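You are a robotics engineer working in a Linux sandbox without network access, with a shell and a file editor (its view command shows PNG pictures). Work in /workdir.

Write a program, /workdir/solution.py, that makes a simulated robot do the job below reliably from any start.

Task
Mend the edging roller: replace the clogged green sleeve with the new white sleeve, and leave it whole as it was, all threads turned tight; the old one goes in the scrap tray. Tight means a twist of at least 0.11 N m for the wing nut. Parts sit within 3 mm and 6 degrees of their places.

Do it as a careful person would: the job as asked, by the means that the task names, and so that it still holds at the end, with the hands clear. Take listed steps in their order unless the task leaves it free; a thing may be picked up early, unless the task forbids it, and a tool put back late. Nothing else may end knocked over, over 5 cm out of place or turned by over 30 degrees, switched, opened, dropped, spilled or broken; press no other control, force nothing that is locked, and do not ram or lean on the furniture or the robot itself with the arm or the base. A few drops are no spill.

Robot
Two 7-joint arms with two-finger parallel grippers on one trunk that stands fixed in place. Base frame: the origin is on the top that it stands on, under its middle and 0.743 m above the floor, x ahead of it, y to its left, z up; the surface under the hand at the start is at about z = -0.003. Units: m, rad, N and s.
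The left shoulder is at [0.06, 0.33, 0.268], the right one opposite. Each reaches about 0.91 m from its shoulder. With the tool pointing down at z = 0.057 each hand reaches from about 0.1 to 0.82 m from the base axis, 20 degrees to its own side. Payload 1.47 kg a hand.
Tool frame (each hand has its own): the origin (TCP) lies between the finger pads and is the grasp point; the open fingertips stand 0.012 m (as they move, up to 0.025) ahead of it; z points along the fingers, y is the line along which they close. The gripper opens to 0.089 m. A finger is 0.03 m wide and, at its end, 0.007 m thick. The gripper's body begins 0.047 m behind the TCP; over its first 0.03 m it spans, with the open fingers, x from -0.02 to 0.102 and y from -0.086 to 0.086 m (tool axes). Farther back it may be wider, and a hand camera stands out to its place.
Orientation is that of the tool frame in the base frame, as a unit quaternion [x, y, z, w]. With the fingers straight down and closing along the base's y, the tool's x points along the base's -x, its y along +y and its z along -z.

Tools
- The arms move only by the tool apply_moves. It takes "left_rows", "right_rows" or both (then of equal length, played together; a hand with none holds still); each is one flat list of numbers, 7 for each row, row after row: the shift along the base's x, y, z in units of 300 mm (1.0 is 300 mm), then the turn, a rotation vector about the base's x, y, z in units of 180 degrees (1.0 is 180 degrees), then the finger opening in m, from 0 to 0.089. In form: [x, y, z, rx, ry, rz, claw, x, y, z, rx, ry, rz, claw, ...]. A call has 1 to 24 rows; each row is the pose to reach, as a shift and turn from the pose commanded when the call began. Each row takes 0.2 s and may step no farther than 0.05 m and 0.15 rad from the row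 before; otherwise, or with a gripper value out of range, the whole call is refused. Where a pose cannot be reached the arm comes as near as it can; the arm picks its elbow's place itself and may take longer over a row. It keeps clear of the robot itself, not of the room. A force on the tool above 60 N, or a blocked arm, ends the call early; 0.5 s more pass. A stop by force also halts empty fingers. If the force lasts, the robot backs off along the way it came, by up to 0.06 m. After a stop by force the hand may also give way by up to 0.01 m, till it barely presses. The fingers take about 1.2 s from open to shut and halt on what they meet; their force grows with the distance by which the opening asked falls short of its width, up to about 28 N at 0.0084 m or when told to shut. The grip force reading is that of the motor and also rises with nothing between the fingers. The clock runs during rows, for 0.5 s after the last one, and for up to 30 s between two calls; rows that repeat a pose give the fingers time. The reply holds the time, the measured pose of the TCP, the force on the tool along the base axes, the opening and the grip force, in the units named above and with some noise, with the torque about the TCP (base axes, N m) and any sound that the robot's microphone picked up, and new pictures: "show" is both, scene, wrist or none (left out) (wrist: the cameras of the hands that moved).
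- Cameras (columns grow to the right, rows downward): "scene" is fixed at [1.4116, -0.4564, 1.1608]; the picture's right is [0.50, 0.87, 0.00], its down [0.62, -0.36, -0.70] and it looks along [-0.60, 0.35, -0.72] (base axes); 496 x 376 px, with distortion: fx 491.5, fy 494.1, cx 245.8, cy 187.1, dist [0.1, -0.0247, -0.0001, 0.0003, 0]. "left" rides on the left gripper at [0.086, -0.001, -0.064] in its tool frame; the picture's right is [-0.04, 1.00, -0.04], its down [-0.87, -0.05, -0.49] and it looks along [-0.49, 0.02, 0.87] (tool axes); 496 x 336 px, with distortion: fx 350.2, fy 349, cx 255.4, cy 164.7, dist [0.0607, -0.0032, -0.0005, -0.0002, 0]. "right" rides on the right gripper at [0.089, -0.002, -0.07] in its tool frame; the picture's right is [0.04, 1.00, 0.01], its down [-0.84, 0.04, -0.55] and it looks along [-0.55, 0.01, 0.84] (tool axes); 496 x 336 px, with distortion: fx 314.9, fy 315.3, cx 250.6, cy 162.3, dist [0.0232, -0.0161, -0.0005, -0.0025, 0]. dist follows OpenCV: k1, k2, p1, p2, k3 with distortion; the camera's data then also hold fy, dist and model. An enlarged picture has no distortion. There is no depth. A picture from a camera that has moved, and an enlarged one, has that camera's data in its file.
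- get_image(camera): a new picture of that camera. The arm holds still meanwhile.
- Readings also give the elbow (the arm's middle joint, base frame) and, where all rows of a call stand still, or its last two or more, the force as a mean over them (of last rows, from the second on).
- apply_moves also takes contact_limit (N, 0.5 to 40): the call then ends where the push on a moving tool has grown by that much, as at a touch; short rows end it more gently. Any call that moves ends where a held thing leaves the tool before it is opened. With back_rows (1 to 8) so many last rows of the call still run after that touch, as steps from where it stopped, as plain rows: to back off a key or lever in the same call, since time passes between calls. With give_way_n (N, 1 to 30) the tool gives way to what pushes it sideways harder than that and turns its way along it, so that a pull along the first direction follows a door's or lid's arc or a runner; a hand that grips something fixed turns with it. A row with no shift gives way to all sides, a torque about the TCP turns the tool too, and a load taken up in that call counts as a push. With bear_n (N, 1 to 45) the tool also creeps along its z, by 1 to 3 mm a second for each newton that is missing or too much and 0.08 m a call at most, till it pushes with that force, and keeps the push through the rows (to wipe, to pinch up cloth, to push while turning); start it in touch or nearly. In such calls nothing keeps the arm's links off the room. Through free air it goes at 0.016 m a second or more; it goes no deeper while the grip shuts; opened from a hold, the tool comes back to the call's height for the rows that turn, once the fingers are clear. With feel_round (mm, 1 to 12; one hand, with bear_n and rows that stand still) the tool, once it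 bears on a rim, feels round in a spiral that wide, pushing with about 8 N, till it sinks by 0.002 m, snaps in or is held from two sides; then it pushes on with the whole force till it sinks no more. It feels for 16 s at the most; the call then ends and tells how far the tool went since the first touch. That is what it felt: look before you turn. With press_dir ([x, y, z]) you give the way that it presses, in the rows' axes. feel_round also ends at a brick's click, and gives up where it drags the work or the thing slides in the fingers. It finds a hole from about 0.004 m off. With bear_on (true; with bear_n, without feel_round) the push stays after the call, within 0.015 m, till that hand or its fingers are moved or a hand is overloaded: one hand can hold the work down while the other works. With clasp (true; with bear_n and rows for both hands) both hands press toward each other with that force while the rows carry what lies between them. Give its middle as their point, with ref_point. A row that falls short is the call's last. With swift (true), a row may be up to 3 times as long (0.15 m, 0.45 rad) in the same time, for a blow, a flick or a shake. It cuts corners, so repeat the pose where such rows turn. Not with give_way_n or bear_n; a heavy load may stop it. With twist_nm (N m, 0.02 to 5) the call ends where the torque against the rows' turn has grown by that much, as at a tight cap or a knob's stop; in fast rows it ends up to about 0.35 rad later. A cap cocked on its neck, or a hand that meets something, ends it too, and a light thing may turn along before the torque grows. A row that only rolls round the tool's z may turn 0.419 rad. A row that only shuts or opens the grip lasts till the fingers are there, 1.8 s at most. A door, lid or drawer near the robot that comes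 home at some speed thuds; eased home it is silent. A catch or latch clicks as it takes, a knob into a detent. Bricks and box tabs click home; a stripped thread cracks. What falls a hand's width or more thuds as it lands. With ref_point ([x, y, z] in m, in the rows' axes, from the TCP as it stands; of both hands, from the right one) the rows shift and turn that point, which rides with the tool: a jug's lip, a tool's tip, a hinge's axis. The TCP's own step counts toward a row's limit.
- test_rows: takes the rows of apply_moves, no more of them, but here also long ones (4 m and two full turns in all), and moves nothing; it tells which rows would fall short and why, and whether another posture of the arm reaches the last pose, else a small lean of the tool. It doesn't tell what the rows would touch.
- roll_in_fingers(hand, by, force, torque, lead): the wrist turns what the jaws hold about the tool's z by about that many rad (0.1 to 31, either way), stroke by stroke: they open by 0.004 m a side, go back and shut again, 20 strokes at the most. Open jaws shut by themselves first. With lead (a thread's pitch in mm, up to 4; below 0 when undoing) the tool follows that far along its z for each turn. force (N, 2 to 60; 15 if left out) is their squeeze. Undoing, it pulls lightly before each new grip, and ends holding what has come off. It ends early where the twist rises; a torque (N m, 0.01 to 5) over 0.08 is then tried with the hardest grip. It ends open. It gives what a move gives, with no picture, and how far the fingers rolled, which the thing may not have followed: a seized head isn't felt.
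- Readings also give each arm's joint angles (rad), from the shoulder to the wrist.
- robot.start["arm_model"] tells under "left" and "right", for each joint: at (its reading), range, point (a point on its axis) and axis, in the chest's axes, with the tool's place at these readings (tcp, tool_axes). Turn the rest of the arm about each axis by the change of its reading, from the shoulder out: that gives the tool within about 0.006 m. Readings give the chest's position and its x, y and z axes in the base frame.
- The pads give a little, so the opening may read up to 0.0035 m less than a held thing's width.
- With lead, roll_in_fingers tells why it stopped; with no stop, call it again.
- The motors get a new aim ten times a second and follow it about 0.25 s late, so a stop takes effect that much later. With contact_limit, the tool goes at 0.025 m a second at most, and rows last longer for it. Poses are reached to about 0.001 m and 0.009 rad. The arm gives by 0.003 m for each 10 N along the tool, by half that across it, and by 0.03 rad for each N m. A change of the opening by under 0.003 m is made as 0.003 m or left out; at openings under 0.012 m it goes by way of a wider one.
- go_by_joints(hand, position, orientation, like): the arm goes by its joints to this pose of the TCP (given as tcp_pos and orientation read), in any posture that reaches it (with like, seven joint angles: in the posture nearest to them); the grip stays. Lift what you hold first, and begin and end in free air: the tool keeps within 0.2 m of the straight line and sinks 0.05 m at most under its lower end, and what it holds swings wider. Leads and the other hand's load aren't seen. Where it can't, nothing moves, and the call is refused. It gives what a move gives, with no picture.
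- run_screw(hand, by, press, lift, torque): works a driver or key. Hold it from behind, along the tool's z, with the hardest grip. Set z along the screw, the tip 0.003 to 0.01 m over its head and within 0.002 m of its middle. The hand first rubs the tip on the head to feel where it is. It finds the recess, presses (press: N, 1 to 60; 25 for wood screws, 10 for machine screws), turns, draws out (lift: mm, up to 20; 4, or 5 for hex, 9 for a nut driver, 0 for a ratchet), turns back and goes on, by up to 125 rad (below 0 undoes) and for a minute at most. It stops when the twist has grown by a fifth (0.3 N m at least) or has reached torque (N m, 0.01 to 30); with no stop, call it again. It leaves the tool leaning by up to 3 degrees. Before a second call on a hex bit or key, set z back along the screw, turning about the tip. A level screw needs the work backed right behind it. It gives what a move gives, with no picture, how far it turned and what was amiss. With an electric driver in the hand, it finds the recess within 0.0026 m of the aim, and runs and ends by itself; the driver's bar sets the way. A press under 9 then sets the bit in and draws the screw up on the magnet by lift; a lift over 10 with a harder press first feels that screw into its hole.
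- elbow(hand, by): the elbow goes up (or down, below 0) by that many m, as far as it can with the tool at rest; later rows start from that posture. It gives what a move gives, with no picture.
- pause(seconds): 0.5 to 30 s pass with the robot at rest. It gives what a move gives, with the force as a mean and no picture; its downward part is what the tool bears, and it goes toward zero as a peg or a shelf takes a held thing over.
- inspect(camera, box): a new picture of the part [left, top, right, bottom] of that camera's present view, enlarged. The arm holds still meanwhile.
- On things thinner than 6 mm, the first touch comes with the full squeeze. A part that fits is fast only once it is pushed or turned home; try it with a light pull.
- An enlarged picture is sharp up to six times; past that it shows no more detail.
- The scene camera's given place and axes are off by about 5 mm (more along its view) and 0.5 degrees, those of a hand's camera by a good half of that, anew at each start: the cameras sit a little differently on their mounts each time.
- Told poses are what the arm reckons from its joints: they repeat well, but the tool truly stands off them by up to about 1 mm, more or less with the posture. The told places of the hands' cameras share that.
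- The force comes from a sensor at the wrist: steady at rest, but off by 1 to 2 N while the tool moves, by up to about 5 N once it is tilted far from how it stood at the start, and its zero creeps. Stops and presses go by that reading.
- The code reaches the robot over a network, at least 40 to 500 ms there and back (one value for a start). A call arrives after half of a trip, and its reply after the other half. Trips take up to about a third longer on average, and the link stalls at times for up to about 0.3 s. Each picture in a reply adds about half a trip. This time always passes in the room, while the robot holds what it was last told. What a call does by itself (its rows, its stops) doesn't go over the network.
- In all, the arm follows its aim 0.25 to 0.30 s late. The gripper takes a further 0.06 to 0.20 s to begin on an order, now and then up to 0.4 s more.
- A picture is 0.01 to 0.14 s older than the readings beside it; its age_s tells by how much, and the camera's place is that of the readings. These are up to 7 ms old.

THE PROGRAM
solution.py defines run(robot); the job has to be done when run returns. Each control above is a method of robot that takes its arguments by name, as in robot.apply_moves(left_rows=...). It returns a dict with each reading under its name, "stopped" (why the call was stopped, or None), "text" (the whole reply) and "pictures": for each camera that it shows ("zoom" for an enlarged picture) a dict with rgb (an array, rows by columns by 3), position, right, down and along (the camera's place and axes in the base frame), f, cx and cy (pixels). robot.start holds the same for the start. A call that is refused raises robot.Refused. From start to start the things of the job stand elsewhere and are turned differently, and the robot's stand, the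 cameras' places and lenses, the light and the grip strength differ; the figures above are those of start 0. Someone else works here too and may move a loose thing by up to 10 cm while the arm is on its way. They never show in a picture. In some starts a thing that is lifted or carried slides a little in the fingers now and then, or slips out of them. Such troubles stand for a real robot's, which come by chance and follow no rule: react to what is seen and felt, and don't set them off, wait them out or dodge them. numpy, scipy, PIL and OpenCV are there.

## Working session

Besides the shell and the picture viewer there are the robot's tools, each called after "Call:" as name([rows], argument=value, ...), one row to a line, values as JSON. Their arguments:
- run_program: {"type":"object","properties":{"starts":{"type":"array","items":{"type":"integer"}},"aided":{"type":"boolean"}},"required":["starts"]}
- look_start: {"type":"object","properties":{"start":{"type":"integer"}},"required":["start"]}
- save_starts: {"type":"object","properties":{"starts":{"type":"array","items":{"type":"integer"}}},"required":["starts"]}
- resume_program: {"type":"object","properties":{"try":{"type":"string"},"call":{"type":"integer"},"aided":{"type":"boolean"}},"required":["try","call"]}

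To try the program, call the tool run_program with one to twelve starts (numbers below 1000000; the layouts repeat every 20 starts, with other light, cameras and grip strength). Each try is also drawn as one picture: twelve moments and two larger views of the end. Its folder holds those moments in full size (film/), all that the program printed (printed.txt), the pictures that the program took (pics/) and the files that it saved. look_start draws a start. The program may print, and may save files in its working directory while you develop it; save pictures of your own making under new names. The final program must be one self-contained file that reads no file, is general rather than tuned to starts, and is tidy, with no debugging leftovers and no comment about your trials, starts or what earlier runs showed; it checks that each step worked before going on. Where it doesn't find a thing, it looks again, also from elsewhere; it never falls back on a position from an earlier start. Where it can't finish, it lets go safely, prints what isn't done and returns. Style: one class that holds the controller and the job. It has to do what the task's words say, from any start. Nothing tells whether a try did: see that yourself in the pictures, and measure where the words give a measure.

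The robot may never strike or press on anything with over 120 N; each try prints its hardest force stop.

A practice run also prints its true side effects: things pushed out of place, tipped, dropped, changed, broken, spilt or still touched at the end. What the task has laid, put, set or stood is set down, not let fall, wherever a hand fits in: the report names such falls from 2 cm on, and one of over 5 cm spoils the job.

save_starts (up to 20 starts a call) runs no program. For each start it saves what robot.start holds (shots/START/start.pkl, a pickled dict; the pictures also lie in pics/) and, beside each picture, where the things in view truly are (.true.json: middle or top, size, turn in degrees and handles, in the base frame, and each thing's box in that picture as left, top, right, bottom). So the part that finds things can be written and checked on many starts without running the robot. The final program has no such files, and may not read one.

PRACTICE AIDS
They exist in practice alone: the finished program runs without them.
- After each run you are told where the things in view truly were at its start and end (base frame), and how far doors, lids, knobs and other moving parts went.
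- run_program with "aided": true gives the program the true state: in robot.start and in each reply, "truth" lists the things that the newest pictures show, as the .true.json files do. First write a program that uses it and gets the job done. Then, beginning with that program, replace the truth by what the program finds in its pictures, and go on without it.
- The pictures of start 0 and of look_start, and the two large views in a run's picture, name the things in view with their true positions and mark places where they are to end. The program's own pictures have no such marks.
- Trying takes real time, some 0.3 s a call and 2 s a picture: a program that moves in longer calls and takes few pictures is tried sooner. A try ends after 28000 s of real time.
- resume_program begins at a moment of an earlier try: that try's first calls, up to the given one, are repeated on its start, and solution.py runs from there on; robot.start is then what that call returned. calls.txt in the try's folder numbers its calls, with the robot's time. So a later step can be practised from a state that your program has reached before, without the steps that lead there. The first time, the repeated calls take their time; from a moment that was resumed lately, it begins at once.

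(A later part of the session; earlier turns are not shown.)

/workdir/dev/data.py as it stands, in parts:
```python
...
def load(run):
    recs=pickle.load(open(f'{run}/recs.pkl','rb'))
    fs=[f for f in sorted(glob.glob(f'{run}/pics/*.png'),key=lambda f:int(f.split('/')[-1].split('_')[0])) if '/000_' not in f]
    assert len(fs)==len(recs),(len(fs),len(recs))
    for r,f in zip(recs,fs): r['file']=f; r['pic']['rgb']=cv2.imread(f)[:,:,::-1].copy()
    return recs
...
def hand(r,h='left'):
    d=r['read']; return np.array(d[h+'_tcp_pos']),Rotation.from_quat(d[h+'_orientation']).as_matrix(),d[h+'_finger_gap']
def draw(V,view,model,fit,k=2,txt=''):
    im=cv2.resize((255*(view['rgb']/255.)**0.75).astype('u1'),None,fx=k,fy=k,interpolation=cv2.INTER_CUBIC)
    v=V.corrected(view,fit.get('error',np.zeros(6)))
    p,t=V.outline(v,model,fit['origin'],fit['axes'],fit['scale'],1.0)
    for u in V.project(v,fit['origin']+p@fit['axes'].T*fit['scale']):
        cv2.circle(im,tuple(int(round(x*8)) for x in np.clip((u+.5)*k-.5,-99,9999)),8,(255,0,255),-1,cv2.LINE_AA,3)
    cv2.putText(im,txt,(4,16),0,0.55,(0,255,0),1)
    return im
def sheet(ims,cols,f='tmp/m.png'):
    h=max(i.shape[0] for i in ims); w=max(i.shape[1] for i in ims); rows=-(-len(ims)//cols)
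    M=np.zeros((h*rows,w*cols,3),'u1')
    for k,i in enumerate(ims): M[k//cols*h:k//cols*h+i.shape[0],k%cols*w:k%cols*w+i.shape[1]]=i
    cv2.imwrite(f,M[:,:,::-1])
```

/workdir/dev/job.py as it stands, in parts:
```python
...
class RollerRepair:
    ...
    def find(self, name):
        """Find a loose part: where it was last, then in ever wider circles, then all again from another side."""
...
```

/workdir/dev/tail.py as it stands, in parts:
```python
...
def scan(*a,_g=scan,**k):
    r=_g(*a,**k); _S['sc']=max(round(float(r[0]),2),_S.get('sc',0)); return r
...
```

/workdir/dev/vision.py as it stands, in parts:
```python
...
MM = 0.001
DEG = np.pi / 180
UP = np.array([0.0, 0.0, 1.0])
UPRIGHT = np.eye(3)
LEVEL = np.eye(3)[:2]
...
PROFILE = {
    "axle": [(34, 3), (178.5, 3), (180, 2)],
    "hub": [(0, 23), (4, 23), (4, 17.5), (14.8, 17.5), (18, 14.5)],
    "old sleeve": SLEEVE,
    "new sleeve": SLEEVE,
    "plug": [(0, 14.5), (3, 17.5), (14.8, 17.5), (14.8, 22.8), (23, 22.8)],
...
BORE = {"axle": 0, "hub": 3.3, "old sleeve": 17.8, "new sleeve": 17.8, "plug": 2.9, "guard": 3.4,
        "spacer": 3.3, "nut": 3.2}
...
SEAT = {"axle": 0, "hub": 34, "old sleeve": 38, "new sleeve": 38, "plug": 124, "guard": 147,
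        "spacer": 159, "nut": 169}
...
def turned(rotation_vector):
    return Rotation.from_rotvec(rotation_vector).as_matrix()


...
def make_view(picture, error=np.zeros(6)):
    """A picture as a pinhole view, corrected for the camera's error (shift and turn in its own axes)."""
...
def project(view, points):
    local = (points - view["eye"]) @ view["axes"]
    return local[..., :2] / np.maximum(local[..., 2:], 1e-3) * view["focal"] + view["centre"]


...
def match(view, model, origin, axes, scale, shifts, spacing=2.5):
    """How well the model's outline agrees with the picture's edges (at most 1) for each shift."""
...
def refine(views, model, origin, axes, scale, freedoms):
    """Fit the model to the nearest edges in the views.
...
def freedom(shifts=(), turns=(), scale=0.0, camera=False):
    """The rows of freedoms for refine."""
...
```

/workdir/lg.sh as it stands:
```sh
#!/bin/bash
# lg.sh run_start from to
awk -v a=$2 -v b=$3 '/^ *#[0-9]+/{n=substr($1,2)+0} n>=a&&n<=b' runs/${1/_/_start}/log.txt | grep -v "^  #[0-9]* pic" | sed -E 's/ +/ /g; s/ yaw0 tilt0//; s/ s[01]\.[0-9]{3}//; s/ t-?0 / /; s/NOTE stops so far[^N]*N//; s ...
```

```bash
cd /workdir && for d in runs/009_* runs/010_* runs/011_*; do grep -H "TRUE" $d/log.txt | awk '$NF>1.5' | sed -E 's/ +/ /g' | head -6; done; ./lg.sh 011_10 40 48 120; ./lg.sh 011_16 296 316 120
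```

```text
runs/011_start16/log.txt: TRUE nut [437. -63. 5.] yaw -88.0 tilt 2
runs/011_start16/log.txt: TRUE nut [465. 37. 194.] yaw 54.0 tilt 2
runs/011_start16/log.txt: TRUE nut [466. 37. 186.] yaw 54.0 tilt 2
runs/011_start16/log.txt: TRUE nut [466. 37. 169.] yaw 54.0 tilt 2
 #40 104s L [399.7 24. 212.9] az-132 F [-0.4 -0.2 0.2] Tz 0.01 gap 48.3 
 #41 108s L [399.4 24. 213.9] az48 F [ 1.5 -1.1 -4.4] Tz 0.0 gap 3.1 
 #42 112s L [399.5 24.1 214. ] az-132 F [ 0.1 -0.1 -0.1] Tz 0.01 gap 47.6 
 #43 115s L [399.4 24. 214.4] az48 F [ 1.4 -1.9 -4.5] Tz 0.0 gap 3.1 
 #44 119s L [400. 23.9 214.6] az-132 F [ 0. -0.1 -0.1] Tz 0.0 gap 48.3 
 #45 123s L [399.3 23.6 215. ] az48 F [ 1.4 -1.2 -4.7] Tz -0.02 gap 3.1 
 #46 127s L [399.6 23.7 215. ] az-132 F [-0.1 -0.1 -0.1] Tz 0.01 gap 47.9 
 #47 131s L [399.5 23.7 215.4] az48 F [ 0.8 -1. -2.5] Tz 0.0 gap 3.1 
 TRUE nut [400. 25. 176.] yaw -132.0 tilt 0
 #48 135s L [399.7 23.7 215.7] az-132 F [-0.1 0. -0.1] Tz 0.01 gap 48.3 
 #297 629s L [466.6 37. 207.2] az54 F [ 0.6 0.5 -0.3] Tz 0.04 gap 2.9 STOP
 TRUE nut [466. 37. 169.] yaw 54.0 tilt 2
> feel_for_hole ()
 #298 640s L [462.2 48.6 204.6] az52 F [-7.1 -1.8 11.4] Tz -0.05 gap 2.9 NOTE the left tool went since the first touch: 
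 TRUE nut [462. 48. 167.] yaw 52.0 tilt 0
 TRUE spacer [462. 48. 152.] yaw -43.0 tilt 0
 TRUE guard [462. 48. 141.] yaw 2.0 tilt 0
 TRUE plug [462. 48. 120.] yaw -68.0 tilt 0
 TRUE new sleeve [462. 48. 40.] yaw -63.0 tilt 0
 TRUE frame [554. 48. 5.] yaw 0.0 tilt 0
 #299 641s L [462.2 48.6 204.6] az52 F [-4.3 -2.5 10.4] Tz -0.05 gap 2.9 
 #300 642s L [462.1 48.6 204.6] az52 F [ 0.5 -0.2 0.2] Tz -0.01 gap 2.9 STOP
> screw_down ()
> plan_turn (-3.11)
 #301 650s L [476.6 29. 203.9] az-125 F [ 5.6 3. -0.9] Tz 0.05 gap 2.9 
 TRUE nut [476. 29. 167.] yaw -125.0 tilt 0
 TRUE spacer [477. 29. 152.] yaw -38.0 tilt 0
 TRUE guard [477. 29. 141.] yaw 7.0 tilt 0
 TRUE plug [477. 29. 120.] yaw -63.0 tilt 0
 TRUE new sleeve [477. 29. 40.] yaw -59.0 tilt 0
 TRUE frame [569. 37. 5.] yaw 5.0 tilt 0
 #302 654s L [468.4 36.2 204.5] az54 F [ 1.6 -1.3 1.3] Tz 0.01 gap 43.2 
 TRUE nut [475. 36. 167.] yaw -42.0 tilt 0
 TRUE spacer [475. 36. 152.] yaw -40.0 tilt 0
 TRUE guard [475. 36. 141.] yaw 5.0 tilt 0
 TRUE plug [475. 35. 120.] yaw -65.0 tilt 0
 TRUE new sleeve [475. 35. 40.] yaw -60.0 tilt 0
 TRUE frame [567. 41. 5.] yaw 3.0 tilt 0
 #303 655s L [469.2 36.5 205.3] az54 F [ 4.4 -2.7 2.1] Tz 0.01 gap 33.1 
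 TRUE nut [472. 40. 167.] yaw -45.0 tilt 0
 TRUE spacer [472. 39. 152.] yaw -41.0 tilt 0
 TRUE guard [472. 40. 141.] yaw 4.0 tilt 0
 TRUE plug [472. 39. 120.] yaw -66.0 tilt 0
 TRUE new sleeve [472. 39. 40.] yaw -61.0 tilt 0
 TRUE frame [564. 43. 5.] yaw 2.0 tilt 0
> plan_turn (-3.142)
 #304 665s L [471. 39. 205.1] az-125 F [ 8.3 -0.2 2. ] Tz 0.05 gap 33.1 
 TRUE nut [468. 35. 166.] yaw 136.0 tilt 0
 TRUE spacer [469. 35. 152.] yaw -40.0 tilt 0
 TRUE guard [469. 35. 141.] yaw 5.0 tilt 0
 TRUE plug [469. 35. 120.] yaw -65.0 tilt 0
 TRUE new sleeve [469. 35. 40.] yaw -60.0 tilt 0
 TRUE frame [561. 40. 5.] yaw 3.0 tilt 0
 #305 669s L [467.4 37.1 203.6] az55 F [ 0.8 0.4 -0.4] Tz 0.03 gap 43.6 
 #306 671s L [468.5 36.8 203.6] az55 F [ 3.4 -1.4 -0.4] Tz 0.02 gap 33.5 
> plan_turn (-3.142)
 #307 679s L [467.6 35.9 203.1] az-126 F [ 2.2 -3.1 1.2] Tz 0.05 gap 33.5 
 #308 682s L [467.6 37.5 202.6] az54 F [ 0.6 0.3 -0.3] Tz 0.02 gap 43.2 
 #309 684s L [467.7 37. 202.4] az54 F [ 1.7 -0.4 -0.3] Tz 0.03 gap 33.8 
> plan_turn (-3.142)
 #310 691s L [467.6 36.6 201.7] az-126 F [-0.3 -2.2 -0.4] Tz 0.04 gap 33.8 
 TRUE nut [467. 37. 165.] yaw 135.0 tilt 0
 #311 694s L [467.4 37.7 201.5] az54 F [ 0.8 0.1 -0.3] Tz 0.03 gap 43.6 
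 #312 696s L [467.6 37.2 201.9] az54 F [ 1.3 -0.4 -0.1] Tz 0.04 gap 33.8 
> plan_turn (-3.142)
 #313 701s L [467.7 36.7 201.4] az-126 F [-0.4 -2. -0.3] Tz -0.01 gap 33.8 
 #314 704s L [467.6 37. 200.8] az55 F [ 0.8 0.2 -0.4] Tz 0.03 gap 43.6 
 #315 707s L [467.5 37.2 200.8] az54 F [ 0.1 0.9 -0.4] Tz 0.03 gap 34.6 
> plan_turn (-3.142)
 #316 713s L [467.3 36.8 200.3] az-126 F [ 0.3 -0.1 -0.3] Tz 0.02 gap 34.6 
 TRUE spacer [468. 37. 152.] yaw -40.0 tilt 0
 TRUE guard [468. 37. 141.] yaw 4.0 tilt 0
 TRUE plug [468. 37. 120.] yaw -65.0 tilt 0
 TRUE new sleeve [468. 37. 40.] yaw -61.0 tilt 0grep: runs/010_start9/log.txt: No such file or directory
```

```bash
cd /workdir && cat > dev/t9.py <<'EOF'
import sys; sys.path.insert(0,'dev')
from data import *; import vision as V
out=[]
for d in sorted(glob.glob('runs/011_*'))+sorted(glob.glob('runs/009_*')):
    try: recs=load(d)
    except Exception as e: continue
    for r in recs:
        if 'sight' in r['by']:
            out.append(dict(r,run=d[5:]))
pickle.dump(out,open('tmp/sights.pkl','wb')); print(len(out))
ims=[]; done=set()
for r in out:
    t=r['truth']['wing nut']; o=np.r_[t['centre'][:2],r['axle'][2]]
    if t['foot_top_z'][0]>0.05 or r['run'] in done: continue
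    v=V.make_view(r['pic'],r['err']['left']); u=V.project(v,o+V.UP*.01)
    if np.abs(u-[248,168]).max()<30 and r['pic']['f']>1500:
        done.add(r['run'])
        ax=V.turned(V.UP*t['yaw']*V.DEG); s,o=V.scan(v,{'nut':0},o,0.003,ax,r['scale'])
        im=draw(V,v,{'nut':0},dict(origin=o,axes=ax,scale=r['scale']),1,r['run']+' %.2f'%s); 
        ims.append(np.vstack([im[:20,:300],im[30:300,100:400]]))
sheet(ims[:12],4)
EOF
python3 dev/t9.py
```

```text
548
```

View /workdir/tmp/m.png

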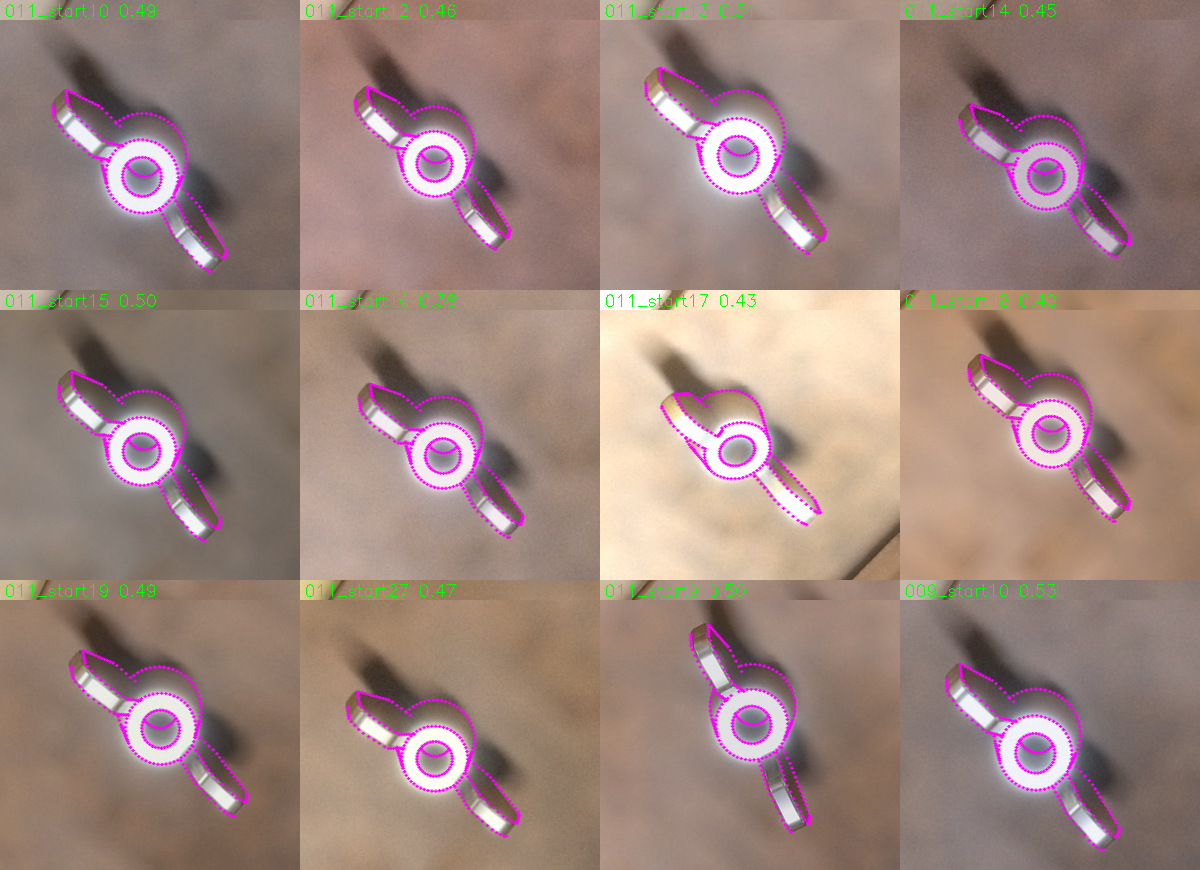

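```bash
cd /workdir && cat > dev/t10.py <<'EOF'
import sys; sys.path.insert(0,'dev')
from data import *; import vision as V
from vision import *
from multiprocessing import Pool
out=pickle.load(open('tmp/sights.pkl','rb'))
mode=sys.argv[1]
if 'top' in mode:
    pe=V.part_edges
    def f(name,eye,sp):
        p,t=pe(name,eye,sp)
        k=p[:,2]>(10 if name=='nut' else -1); return p[k],t[k]
    V.part_edges=f
def job(r):
    t=r['truth']['wing nut']; o=np.r_[t['centre'][:2],r['axle'][2]]
    v=V.make_view(r['pic'],r['err']['left']); v['hand']=hand(r)
    if v['hand'][0][2]<0.2: return
    ray=v['axes']@np.r_[(np.array([248,168])-v['centre'])/v['focal'],1]; c=v['eye']+ray*(o[2]+.009-v['eye'][2])/ray[2]; c[2]=o[2]
    fine=r['pic']['f']>1200
    reach=.012 if fine else .065
    pos=np.abs(c-o).max()<reach and t['foot_top_z'][0]<.05
    if not pos and r['n']%4: return
    s,p,yaw=max(((*scan(v,{'nut':0},c,reach,turned(UP*y),r['scale']),y) for y in np.arange(0,180,6)*DEG),key=lambda x:x[0])
    s2,p,yaw=max(((*scan(v,{'nut':0},p,.002,turned(UP*y),r['scale']),y) for y in yaw+np.arange(-4,5,1)*DEG),key=lambda x:x[0])
    fit=refine([v],{'nut':0},p,turned(UP*yaw),r['scale'],freedom(LEVEL*3*MM,[UP*.1]))
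    s3=match(v,{'nut':0},fit['origin'],fit['axes'],r['scale'],np.zeros((1,3)),0.7)[0]
    return r['run'],r['n'],fine,pos,np.linalg.norm(fit['origin']-o)*1000,s,s2,s3,fit['quality']
cv2.setNumThreads(1)
R=[x for x in Pool(2).map(job,out) if x]
for fine in (0,1):
    for pos in (1,0):
        A=np.array([x[4:] for x in R if x[2]==fine and x[3]==pos]); print('fine',fine,'pos',pos,len(A),'min',A.min(0),'med',np.median(A,0),'max',A.max(0))
EOF
export OMP_NUM_THREADS=1 OPENBLAS_NUM_THREADS=1; time python3 dev/t10.py all; python3 dev/t10.py top
```

```text
fine 0 pos 1 84 min [0.05 0.23 0.22 0.22 0.34] med [0.93 0.43 0.44 0.45 0.73] max [44.58  0.56  0.58  0.57  0.86]
fine 0 pos 0 53 min [0.33 0.2  0.12 0.11 0.16] med [185.81   0.25   0.25   0.24   0.35] max [320.41   0.55   0.56   0.57   0.86]
fine 1 pos 1 55 min [0.03 0.3  0.31 0.28 0.3 ] med [0.85 0.42 0.49 0.5  0.65] max [1.87 0.54 0.62 0.58 0.75]
fine 1 pos 0 20 min [50.14  0.09  0.09  0.07  0.08] med [63.81  0.15  0.16  0.12  0.16] max [228.76   0.18   0.18   0.16   0.2 ]
fine 0 pos 1 84 min [0.12 0.25 0.22 0.2  0.29] med [0.94 0.49 0.52 0.54 0.84] max [123.53   0.63   0.63   0.63   0.93]
fine 0 pos 0 53 min [0.31 0.2  0.19 0.18 0.28] med [170.25   0.27   0.28   0.27   0.42] max [263.51   0.59   0.62   0.6    0.9 ]
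fine 1 pos 1 55 min [0.04 0.29 0.36 0.32 0.41] med [0.87 0.48 0.57 0.57 0.67] max [1.89 0.6  0.69 0.66 0.84]
fine 1 pos 0 20 min [50.15  0.12  0.12  0.1   0.1 ] med [64.51  0.2   0.2   0.17  0.22] max [228.59   0.23   0.24   0.21   0.26]
real	4m26.348s
user	8m30.040s
sys	0m0.693s
```

```bash
cd /workdir && cat > dev/t11.py <<'EOF'
import sys; sys.path.insert(0,'dev')
from data import *; import vision as V
from vision import *
from multiprocessing import Pool
out=pickle.load(open('tmp/sights.pkl','rb'))
N={'nut':'wing nut','spacer':'brass spacer','guard':'yellow edge guard','plug':'black end plug','new sleeve':'new white sleeve'}
def job(r):
    if r['n']%3: return []
    v=V.make_view(r['pic'],r['err']['left']); v['hand']=hand(r)
    ray=v['axes']@np.r_[(np.array([248,168])-v['centre'])/v['focal'],1]
    def off(n):
        t=r['truth'][N[n]]; return np.linalg.norm(project(v,np.r_[t['centre'][:2],t['foot_top_z'][1]])-[248,168])
    who=min(N,key=off); t=r['truth'][N[who]]; top=np.r_[t['centre'][:2],t['foot_top_z'][1]]
    if off(who)>110 or 248/v['focal'][0]*np.linalg.norm(top-v['eye'])>.08: return []
    res=[]
    for n in N:
        ray=top-v['eye']; c=v['eye']+ray*(r['axle'][2]+PROFILE[n][-1][0]*MM*r['scale']-v['eye'][2])/ray[2]; c[2]=r['axle'][2]
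        if n!=who and v['hand'][0][2]<.2: continue
        s,p,yaw=max(((*scan(v,{n:0},c,.012,turned(UP*y),r['scale']),y) for y in (np.arange(0,180,6)*DEG if n=='nut' else [0])),key=lambda x:x[0])
        fit=refine([v],{n:0},p,turned(UP*yaw),r['scale'],freedom(LEVEL*3*MM,[UP*.1]*(n=='nut')))
        res.append((who,n,v['hand'][0][2]>.2,s,fit['quality']))
    return res
cv2.setNumThreads(1)
R=sum(Pool(2).map(job,out),[])
for who in N:
    print('%-10s'%who,end='')
    for n in N:
      for far in (1,0):
        A=np.array([x[3:] for x in R if x[:3]==(who,n,far)])
        if len(A): print(' ',n[:3].upper() if n==who else n[:3],A.min(0) if n==who else A.max(0),end='')
    print()
EOF
export OMP_NUM_THREADS=1 OPENBLAS_NUM_THREADS=1; time python3 dev/t11.py; cat dev/t3.py | head -50
```

```text
nut         NUT [0.3  0.28]  NUT [0.45 0.58]  spa [0.39 0.44]  gua [0.13 0.15]  plu [0.18 0.22]  new [0.15 0.15]
spacer      nut [0.17 0.2 ]  SPA [0.6  0.71]  SPA [0.61 0.71]  gua [0.15 0.19]  plu [0.13 0.13]  new [0.14 0.16]
guard       nut [0.16 0.16]  spa [0.25 0.21]  GUA [0.59 0.72]  GUA [0.62 0.79]  plu [0.23 0.21]  new [0.24 0.26]
plug        nut [0.13 0.16]  spa [0.16 0.2 ]  gua [0.21 0.23]  PLU [0.51 0.78]  PLU [0.41 0.56]  new [0.26 0.26]
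new sleeve  nut [0.19 0.43]  spa [0.17 0.47]  gua [0.28 0.31]  plu [0.34 0.4 ]  NEW [0.47 0.68]  NEW [0.53 0.8 ]
import sys,time; sys.path.insert(0,'dev')
from data import *
import vision as V
from vision import *
N={'nut':'wing nut','spacer':'brass spacer','guard':'yellow edge guard','plug':'black end plug','new sleeve':'new white sleeve','hub':'grey inner hub','old sleeve':'clogged green sleeve'}
cal=pickle.load(open('tmp/cal.pkl','rb')); XY=np.eye(3)[:2]
D={}
for n in(0,2,3,4,5,6,7,8):
    recs=load(f'runs/008_start{n}'); s,zb,err,G=cal[n]
    for k,r in enumerate(recs[1:],1):
        if r['cam']!='left' or r['kind']!='inspect': continue
        tcp,R,gap=hand(r); T=r['truth']; v=make_view(r['pic'],err); v['hand']=(tcp,R,gap); v.pop('edges')
        near=[(p,T[N[p]]) for p in N if N[p] in T and np.linalg.norm(np.array(T[N[p]]['centre'][:2])-tcp[:2])<0.006]
        if not near: continue
        p,t=max(near,key=lambda x:x[1]['centre'][2]); o=np.r_[t['centre'][:2],t['foot_top_z'][0]]; ax=turned(UP*t['yaw']*DEG)
        if p=='nut' and tcp[2]-t['foot_top_z'][1]<0.04: continue
        D.setdefault(p,[]).append([v,o,ax,s])
print({k:len(v) for k,v in D.items()})
def score(p,upd=False):
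    tot=0
    for d in D[p]:
        v,o,ax,s=d; sh=grid(XY,(0.002,0.002),0.0001) if upd else grid(XY,(0.0004,0.0004),0.0001)
        sc=match(v,{p:0},o,ax,s,sh,2.0); tot+=sc.max()
        if upd: d[1]=o+sh[sc.argmax()]
    return tot/len(D[p])
def setp(p,x):
    if p=='spacer': V.PROFILE[p]=[(0,x[0]),(x[1],x[0]),(9,x[2])]; V.BORE[p]=x[3]
    if p=='plug': V.PROFILE[p]=[(0,14.5),(3,x[3]),(x[1],x[3]),(x[1],x[0]),(23,x[0])]; V.BORE[p]=x[2]
    if p=='guard': V.PROFILE[p]=[(0,x[0]),(x[1],x[0]),(x[1],x[2]),(12,x[3])]; V.BORE[p]=x[4]
    if p=='hub': V.PROFILE[p]=[(0,x[0]),(4,x[0]),(4,x[1]),(x[2],x[1]),(18,x[3])]; V.BORE[p]=x[4]
    if p=='nut': V.PROFILE[p]=[(0,x[0]),(x[1],x[2])]; V.BORE[p]=x[3]; V.WING_THICKNESS=x[4]; V.WING[:]=x[5:].reshape(-1,2)
    if 'sleeve' in p: V.SLEEVE[:]=[(0,22),(4,x[0]),(96,x[0]),(100,22)]; V.BORE[p]=x[1]
X={'spacer':[9,8,8,3.5],'plug':[23,14,3.5,17.5],'guard':[29,3,12,11,3.5],'hub':[23,17.5,15,14.5,3.5],'new sleeve':[27,17.7],'old sleeve':[27,17.7],'nut':[7.3,11.5,5.6,3.1,3.2]+list(WING.ravel())}
for p,x in X.items():
    D[p]=D[p][::max(1,len(D[p])//20)]
    x=np.array(x,float); setp(p,x); b0=best=score(p,True)
    for step in(0.4,0.2,0.1):
        for i in range(len(x)):
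            for sg in(1,-1):
                for _ in range(4):
                    y=x.copy(); y[i]+=sg*step; setp(p,y); sc=score(p)
                    if sc>best+2e-4: best,x=sc,y
                    else: break
        setp(p,x); best=score(p,True)
    print(p,'%.3f->%.3f'%(b0,best),x,flush=True)
real	0m17.999s
user	0m32.775s
sys	0m0.745s
```

```bash
cd /workdir && cat > dev/t12.py <<'EOF'
import sys; sys.path.insert(0,'dev')
from data import *; import vision as V
from vision import *
import os
if not os.path.exists('tmp/stacks.pkl'):
    out=[]
    for d in sorted(glob.glob('runs/011_*')):
        try: recs=[dict(r,run=d[-2:]) for r in load(d) if 'check_stack' in r['by']]
        except Exception as e: continue
        out+=list(zip(recs[::2],recs[1::2]))
    pickle.dump(out,open('tmp/stacks.pkl','wb'))
out=pickle.load(open('tmp/stacks.pkl','rb'))
def views(pair): return [dict(make_view(r['pic'],r['err']['left']),hand=hand(r)) for r in pair]
if __name__=='__main__':
    ims=[];Z={}
    for pair in out:
        r=pair[0]; vs=views(pair); model={n:SEAT[n] for n in r['stack'] if n!='nut'}
        fit=refine(vs,model,r['axle'],UPRIGHT,r['scale'],freedom(np.eye(3)*3*MM)); top=r['stack'][-1]
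        Z.setdefault(top+str('new sleeve' in model),[]).append([(fit['origin'][2]-r['axle'][2])*1000,fit['quality']])
        if top=='plug' and r['run'] in('10','14'):
            fit['origin'][2]=r['axle'][2]; ims.append(draw(V,vs[0],model,fit,3)[200:800,450:1050])
    for k,v in Z.items(): print(k,np.array(v)[:,0],np.min(v,0)[1].round(2))
    sheet(ims[:4],2)
EOF
export OMP_NUM_THREADS=1 OPENBLAS_NUM_THREADS=1; time python3 dev/t12.py
```

```text
nutFalse [-0.06  0.08 -0.05 -0.04  0.07  0.09  0.25  0.17  0.14 -0.09 -0.03] 0.65
spacerFalse [ 0.11 -0.1   0.35  0.06 -0.14  0.07  0.06  0.08 -0.27  0.13] 0.74
guardFalse [-0.04  0.44 -0.31 -0.17  0.02  0.26 -0.26  0.09  0.03 -0.  ] 0.73
plugFalse [-0.93 -0.93 -1.53 -1.77 -1.46 -1.07 -1.49 -1.06 -0.35 -0.97 -0.1 ] 0.49
old sleeveFalse [ 0.06  0.1   0.22 -0.18  0.35  0.21 -0.14 -0.22  0.05  0.04] 0.58
hubFalse [ 0.69  0.34 -0.47  0.06  0.29 -0.84 -0.54  0.65  0.22  0.39] 0.09
new sleeveTrue [-0.29  0.05 -0.22  0.06  0.33 -0.06  0.15  0.51] 0.63
plugTrue [-1.4  -0.9  -1.3  -1.34 -0.3  -1.55 -0.64 -1.14] 0.7
guardTrue [-0.14  0.36 -0.21 -0.35  0.05 -0.33  0.33 -0.27] 0.69
spacerTrue [ 0.05 -0.02 -0.61 -0.18  0.46 -0.24  0.05 -0.05] 0.68
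nutTrue [ 0.06  0.27 -0.09 -0.24 -0.01 -0.05  0.34 -0.21] 0.62
real	0m27.509s
user	0m26.412s
sys	0m0.361s
```

View /workdir/tmp/m.png

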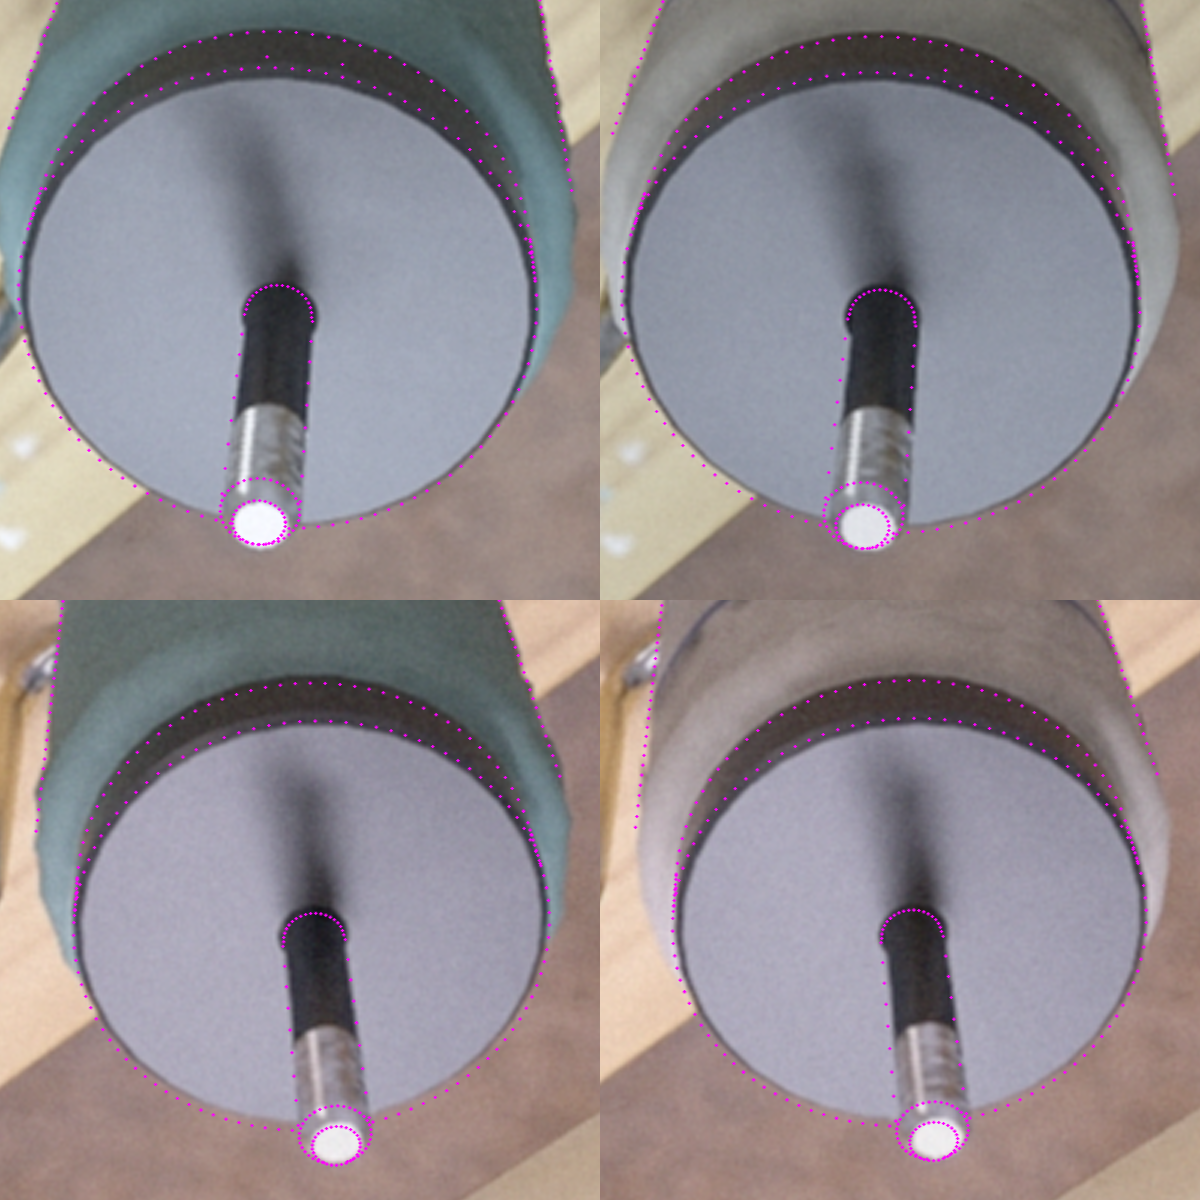

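```bash
cd /workdir && cat > dev/t13.py <<'EOF'
import sys; sys.path.insert(0,'dev')
from t12 import *
P=[(p[0],views(p)) for p in out if p[0]['stack'][-1]=='plug']
for prof in ([(0,14.5),(3,17.5),(14,17.5),(14,23),(22,23),(23,22)],[(0,14.5),(3,17.5),(14,17.5),(14,23),(23,22)],[(0,14.5),(3,17.5),(14,17.5),(14,22.9),(23,21.9)]):
    V.PROFILE['plug']=prof; V.BORE['plug']=3.1; Z=[]
    for r,vs in P:
        model={n:SEAT[n] for n in r['stack']}
        fit=refine(vs,model,r['axle'],UPRIGHT,r['scale'],freedom(np.eye(3)*3*MM)); Z.append([(fit['origin'][2]-r['axle'][2])*1000,fit['quality']])
    print(np.array(Z).T)
EOF
export OMP_NUM_THREADS=1 OPENBLAS_NUM_THREADS=1; time python3 dev/t13.py
```

```text
[[ 0.31 -0.18  0.11 -0.43 -0.18 -0.65 -0.21 -0.34 -0.32 -0.12  0.56 -0.2  -0.35  0.23 -0.22 -0.03  0.11 -0.38 -0.09]
 [ 0.79  0.78  0.83  0.82  0.75  0.85  0.74  0.81  0.77  0.81  0.77  0.81  0.83  0.8   0.69  0.75  0.68  0.76  0.8 ]]
[[ 0.34 -0.12  0.16 -0.34 -0.1  -0.56 -0.12 -0.24 -0.21 -0.01  0.63 -0.13 -0.3   0.27 -0.16  0.11  0.31 -0.33 -0.07]
 [ 0.79  0.75  0.8   0.77  0.76  0.84  0.74  0.78  0.72  0.78  0.74  0.81  0.81  0.79  0.64  0.78  0.69  0.72  0.74]]
[[ 0.28 -0.22  0.11 -0.45 -0.17 -0.61 -0.19 -0.31 -0.29 -0.15  0.54 -0.22 -0.37  0.23 -0.28  0.01  0.24 -0.2  -0.14]
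 [ 0.81  0.75  0.8   0.77  0.75  0.86  0.76  0.79  0.72  0.76  0.74  0.82  0.81  0.8   0.66  0.78  0.71  0.68  0.75]]
real	0m10.488s
user	0m10.248s
sys	0m0.174s
```

```bash
cd /workdir && cat > dev/t14.py <<'EOF'
import re,glob,sys,numpy as np
np.set_printoptions(precision=1,suppress=True,linewidth=200,sign=' ')
def vec(s): return np.array([float(x) for x in s.split()])
O=[]
for d in sorted(glob.glob('runs/%s_*'%sys.argv[1])):
    T=open(d+'/log.txt').read()
    for m in re.finditer(r'> put_on \((.*)\)',T):
        e=T.find('> check_stack',m.end()); S=T[m.end():e]
        for k in('> screw_down','> press_plug'): S=S.split(k)[0]
        if 'FAIL' in S or 'sleeve' in m[1]: continue
        ax=vec(re.findall(r'refine .* at\[([^\]]*)\]',T[:m.start()])[-1])
        ss=list(re.finditer(r'= sight .* -> at\[([^\]]*)\]',S)); far,near,btw=[vec(x[1]) for x in ss[-3:]]
        rows=[(vec(x[0]),float(x[1]),vec(x[2]),'STOP' in x[3]) for x in re.findall(r'#\d+ \d+s L \[([^\]]*)\] az(-?\d+).*F \[([^\]]*)\](.*)',S[ss[-1].end():])]
        def tool(v,a): a=np.radians(a); return np.array([v[0]*np.cos(a)+v[1]*np.sin(a),-v[0]*np.sin(a)+v[1]*np.cos(a)])
        p,a=rows[0][:2]; st=[r for r in rows if r[3]]
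        O.append('%-6s %s far%s near%s btw%s | first%s %s'%(m[1],d[-2:],tool(far-p,a),tool(near-p,a),tool(btw-p,a),tool(st[0][0]-ax,st[0][1]),'felt%s'%tool(st[1][0]-ax,st[1][1]) if 'feel' in S else ''))
print('\n'.join(sorted(O)))
EOF
python3 dev/t14.py 011
```

```text
guard  10 far[ 0.  -0.8] near[ 0.5 -0.4] btw[ 0.1 -0.5] | first[-0.4  0.3] felt[ 0.3 -0.1]
guard  12 far[-0.1  0.3] near[-0.1  0.4] btw[ 0.1  0.6] | first[-0.4  0.2] 
guard  14 far[-0.4  0.2] near[ 0.1  0.2] btw[ 0.2 -0. ] | first[ 0.   0.2] felt[ 0.2 -0.8]
guard  15 far[-0.2 -0.5] near[-0.4 -0.1] btw[-0.1 -0. ] | first[ 0.1  0. ] felt[ 1.1  0.2]
guard  16 far[ 0.7 -0.8] near[ 0.5 -0.7] btw[ 0.7 -0.8] | first[-0.4  0.2] felt[-0.2 -0.1]
guard  18 far[-0.2 -0.2] near[-0.3 -0.1] btw[ 0.  -0.4] | first[-0.4  0.2] felt[-0.7  0.1]
guard  27 far[-0.5 -0.5] near[-0.1 -0.3] btw[ 0.1 -0.4] | first[-0.5 -0.1] felt[ 1.   0.1]
guard  t9 far[ 0.3 -0.2] near[ 0.2 -0.5] btw[ 0.2 -0.5] | first[-0.6  0.2] felt[-0.1 -0.1]
nut    10 far[-0.3 -0.2] near[ 0.2  0. ] btw[ 0.4  0.1] | first[ 0.   0.3] 
nut    12 far[-0.4 -0.2] near[ 0.1  0. ] btw[ 0.6  0.1] | first[ 0.2  0.2] 
nut    14 far[-1.1 -0.2] near[-0.9 -0.3] btw[-0.1 -0.4] | first[-0.1 -0.9] felt[ 0.1 -0.2]
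nut    15 far[-0.4 -0.1] near[-0.  0.] btw[ 0.3  0.1] | first[ 0.1 -0.2] felt[ 0.3 -0.1]
nut    16 far[-0.5 -0.2] near[-0.1  0.4] btw[ 0.2  0.4] | first[ 0.3 -0.3] felt[  6.7  10.4]
nut    18 far[-0.5  0.2] near[-0.   0.2] btw[ 0.2 -0.2] | first[ 0.3  0.7] 
nut    27 far[-0.1  0.3] near[ 0.3 -0.1] btw[ 0.8 -0.1] | first[-0.1  0.4] 
nut    t9 far[-0.3  1. ] near[-0.   0.6] btw[ 0.  1.] | first[ 0.5  0.4] 
plug   10 far[-0.3 -0.4] near[ 0.2 -0.2] btw[ 0.4 -0.3] | first[ 0.1  0. ] felt[ 0.1 -0.5]
plug   12 far[ 0.2  0.1] near[ 0.5 -0.1] btw[ 1.  -0.1] | first[ 0.2  0.2] 
plug   14 far[-0.5 -0.1] near[-0.  0.] btw[ 0.3  0.1] | first[ 0.1 -0. ] felt[ 0.9 -0. ]
plug   15 far[-1.1  0. ] near[-0.5  0.1] btw[-0.4  0.2] | first[ 0.   0.1] felt[ 1.1  0.5]
plug   16 far[ 0.   0.3] near[ 0.1  0.3] btw[ 0.4  0.6] | first[-0.1  0.3] felt[ 0.9  0.1]
plug   18 far[-0.1  1.1] near[-0.4  0. ] btw[-0.1  0.2] | first[ 0.6  0.3] 
plug   27 far[-0.6 -0.8] near[-0.1 -0.3] btw[ 0.4 -0.4] | first[-0.  -0.1] 
plug   t9 far[-0.6 -0.1] near[-0.1  0. ] btw[ 0.1  0. ] | first[ 0.3  0. ] 
spacer 10 far[ 0.1  0.6] near[-0.   0.7] btw[-0.1  0.6] | first[-0.2  0. ] 
spacer 12 far[ 0.1 -0.3] near[-0.2  0.3] btw[-0.1  0.3] | first[-0.1  0.4] 
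spacer 14 far[ 0.2 -0.6] near[ 0.4 -0.8] btw[ 0.4 -1. ] | first[-0.1  0.2] 
spacer 15 far[ 0.3 -0.8] near[ 0.2 -0.4] btw[ 0.9 -0.3] | first[-0.5 -0. ] 
spacer 16 far[ 0.5 -0.2] near[ 0.1  0.1] btw[ 0.4 -0. ] | first[-0.2 -0. ] felt[ 0.4 -0.4]
spacer 18 far[-0.6  0.4] near[-0.1  0. ] btw[-0.4  0.5] | first[ 0.1  0.3] felt[ 1.3 -0.9]
spacer 27 far[-0.2  0.1] near[-0.  -0.1] btw[ 0.2 -0.1] | first[-0.  -0.1] felt[ 0.2  0.4]
spacer t9 far[ 0.   0.2] near[-0.1 -0.1] btw[ 0.4 -0.2] | first[-0.1  0.2] 
```

```bash
cd /workdir && for d in runs/011_*; do if grep -q "torque grew" $d/log.txt; then echo -n "${d: -2}: "; grep -A40 "torque grew" $d/log.txt | sed '/check_stack/,$d' | grep -o "Tz [-0-9.]*\|TRUE frame.*" | sed 's/Tz //' | tr '\n' ' '; grep "read_nut" $d/log.txt | tail -2 | sed -E 's/.*at\[[^ ]* +[^ ]* +([^]]*)\].*/z=\1/' | tr '\n' ' '; grep "TRUE frame" $d/log.txt | sed -n '1p;$p' | sed -E 's/ +/ /g; s/TRUE frame//; s/tilt.*//' | tr '\n' ' '; echo; fi; done; cat > dev/t15.py <<'EOF'
import sys; sys.path.insert(0,'dev')
from data import *; import vision as V
from vision import *
ims=[]
for d in sorted(glob.glob('runs/011_*')):
    try: recs=[r for r in load(d) if r['cam']=='right']
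    except Exception: continue
    if len(recs)<2: continue
    r=recs[1]; v=dict(make_view(r['pic']),hand=hand(r,'right')); t=r['truth']['clogged green sleeve']; o=np.r_[t['centre'][:2],t['foot_top_z'][0]]
    s,p=scan(v,{'old sleeve':0},o,.03,UPRIGHT,r['scale']); fit=refine([v],{'old sleeve':0},p,UPRIGHT,r['scale'],freedom(LEVEL*3*MM))
    print(d[-2:],round(s,2),round(fit['quality'],2),(p-o)*1000,(o-np.array(r['truth']['scrap tray']['centre']))*1000,(o[2]-r['axle'][2])*1000); ims.append(draw(V,v,{'old sleeve':0},fit,1))
sheet(ims[:6],3)
EOF
python3 dev/t15.py
```

```text
10: -0.08 0.04 0.07 0.07 0.07 0.08 0.09 0.08 0.1 0.08 0.09 0.09 0.09 0.1 0.24 -0.01 -0.02 z=172.5 z=171.4   [502. 33. -2.] yaw 5.0    [502. 33. -2.] yaw 5.0  
12: -0.07 0.1 0.11 0.1 0.11 0.11 0.11 0.11 0.11 0.21 0.02 0.01 z=154.  z=154.2   [525. 35. -3.] yaw 3.0    [525. 35. -3.] yaw 3.0  
14: -0.06 0.07 0.09 0.08 0.1 0.09 0.1 0.11 0.11 0.12 0.12 0.12 0.12 0.11 0.27 0.0 0.0 z=155.6 z=155.8   [580. -45. -4.] yaw -4.0    [580. -45. -4.] yaw -4.0  
15: -0.09 0.09 0.1 0.11 0.12 0.12 0.13 0.14 0.14 0.14 0.13 0.13 0.13 0.26 0.01 0.0 z=160.2 z=159.2   [522. 28. -3.] yaw 0.0    [522. 28. -3.] yaw 0.0  
16: -0.06 0.1 0.09 0.09 0.12 0.12 0.14 0.14 0.06 0.15 0.16 0.17 0.17 0.18 0.17 0.19 0.18 0.18 0.19 0.39 0.01 0.02 z=161.7 z=161.6   [558. 42. 5.] yaw 3.0    [561. 40. 5.] yaw 3.0  
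18: -0.09 0.07 0.08 0.08 0.09 0.09 0.09 0.1 0.09 0.1 0.1 0.21 -0.01 -0.02 z=156.3 z=156.    [526. 8. -2.] yaw -1.0    [526. 8. -2.] yaw -1.0  
27: -0.06 0.09 0.09 0.11 0.11 0.12 0.13 0.13 0.15 0.15 0.15 0.15 0.15 0.15 0.15 0.15 0.39 0.01 0.02 z=157.3 z=157.1   [575. 34. -4.] yaw 4.0    [575. 34. -4.] yaw 4.0  
t9: -0.02 0.11 0.12 0.13 0.13 0.13 0.15 0.15 0.16 0.16 0.16 0.15 0.15 0.15 0.37 0.04 0.05 z=178.1 z=177.2   [610. -47. 4.] yaw -4.0    [610. -47. 4.] yaw -4.0  
10 0.56 0.92 [-1.91  1.91  0.  ] [ -6. -15. -10.] 3.199795454165098
12 0.57 0.79 [-1.62  0.    0.  ] [ -9. -19. -10.] 3.4997954541651004
14 0.53 0.67 [1.67 1.67 0.  ] [-11. -20. -12.] 3.2000000000000015
15 0.59 0.88 [0.   1.94 0.  ] [-10. -18. -11.] 3.399795454165101
16 0.65 0.88 [-1.9  0.   0. ] [-12. -21. -11.] 3.099636362434247
18 0.51 0.67 [-1.59 -3.18  0.  ] [-10. -22. -10.] 3.199431815246962
27 0.55 0.87 [-1.72 -1.72  0.  ] [ -8. -22. -12.] 3.7997954541650993
t9 0.69 0.9 [1.81 0.   0.  ] [ -4. -20. -10.] 3.700000000000002
```

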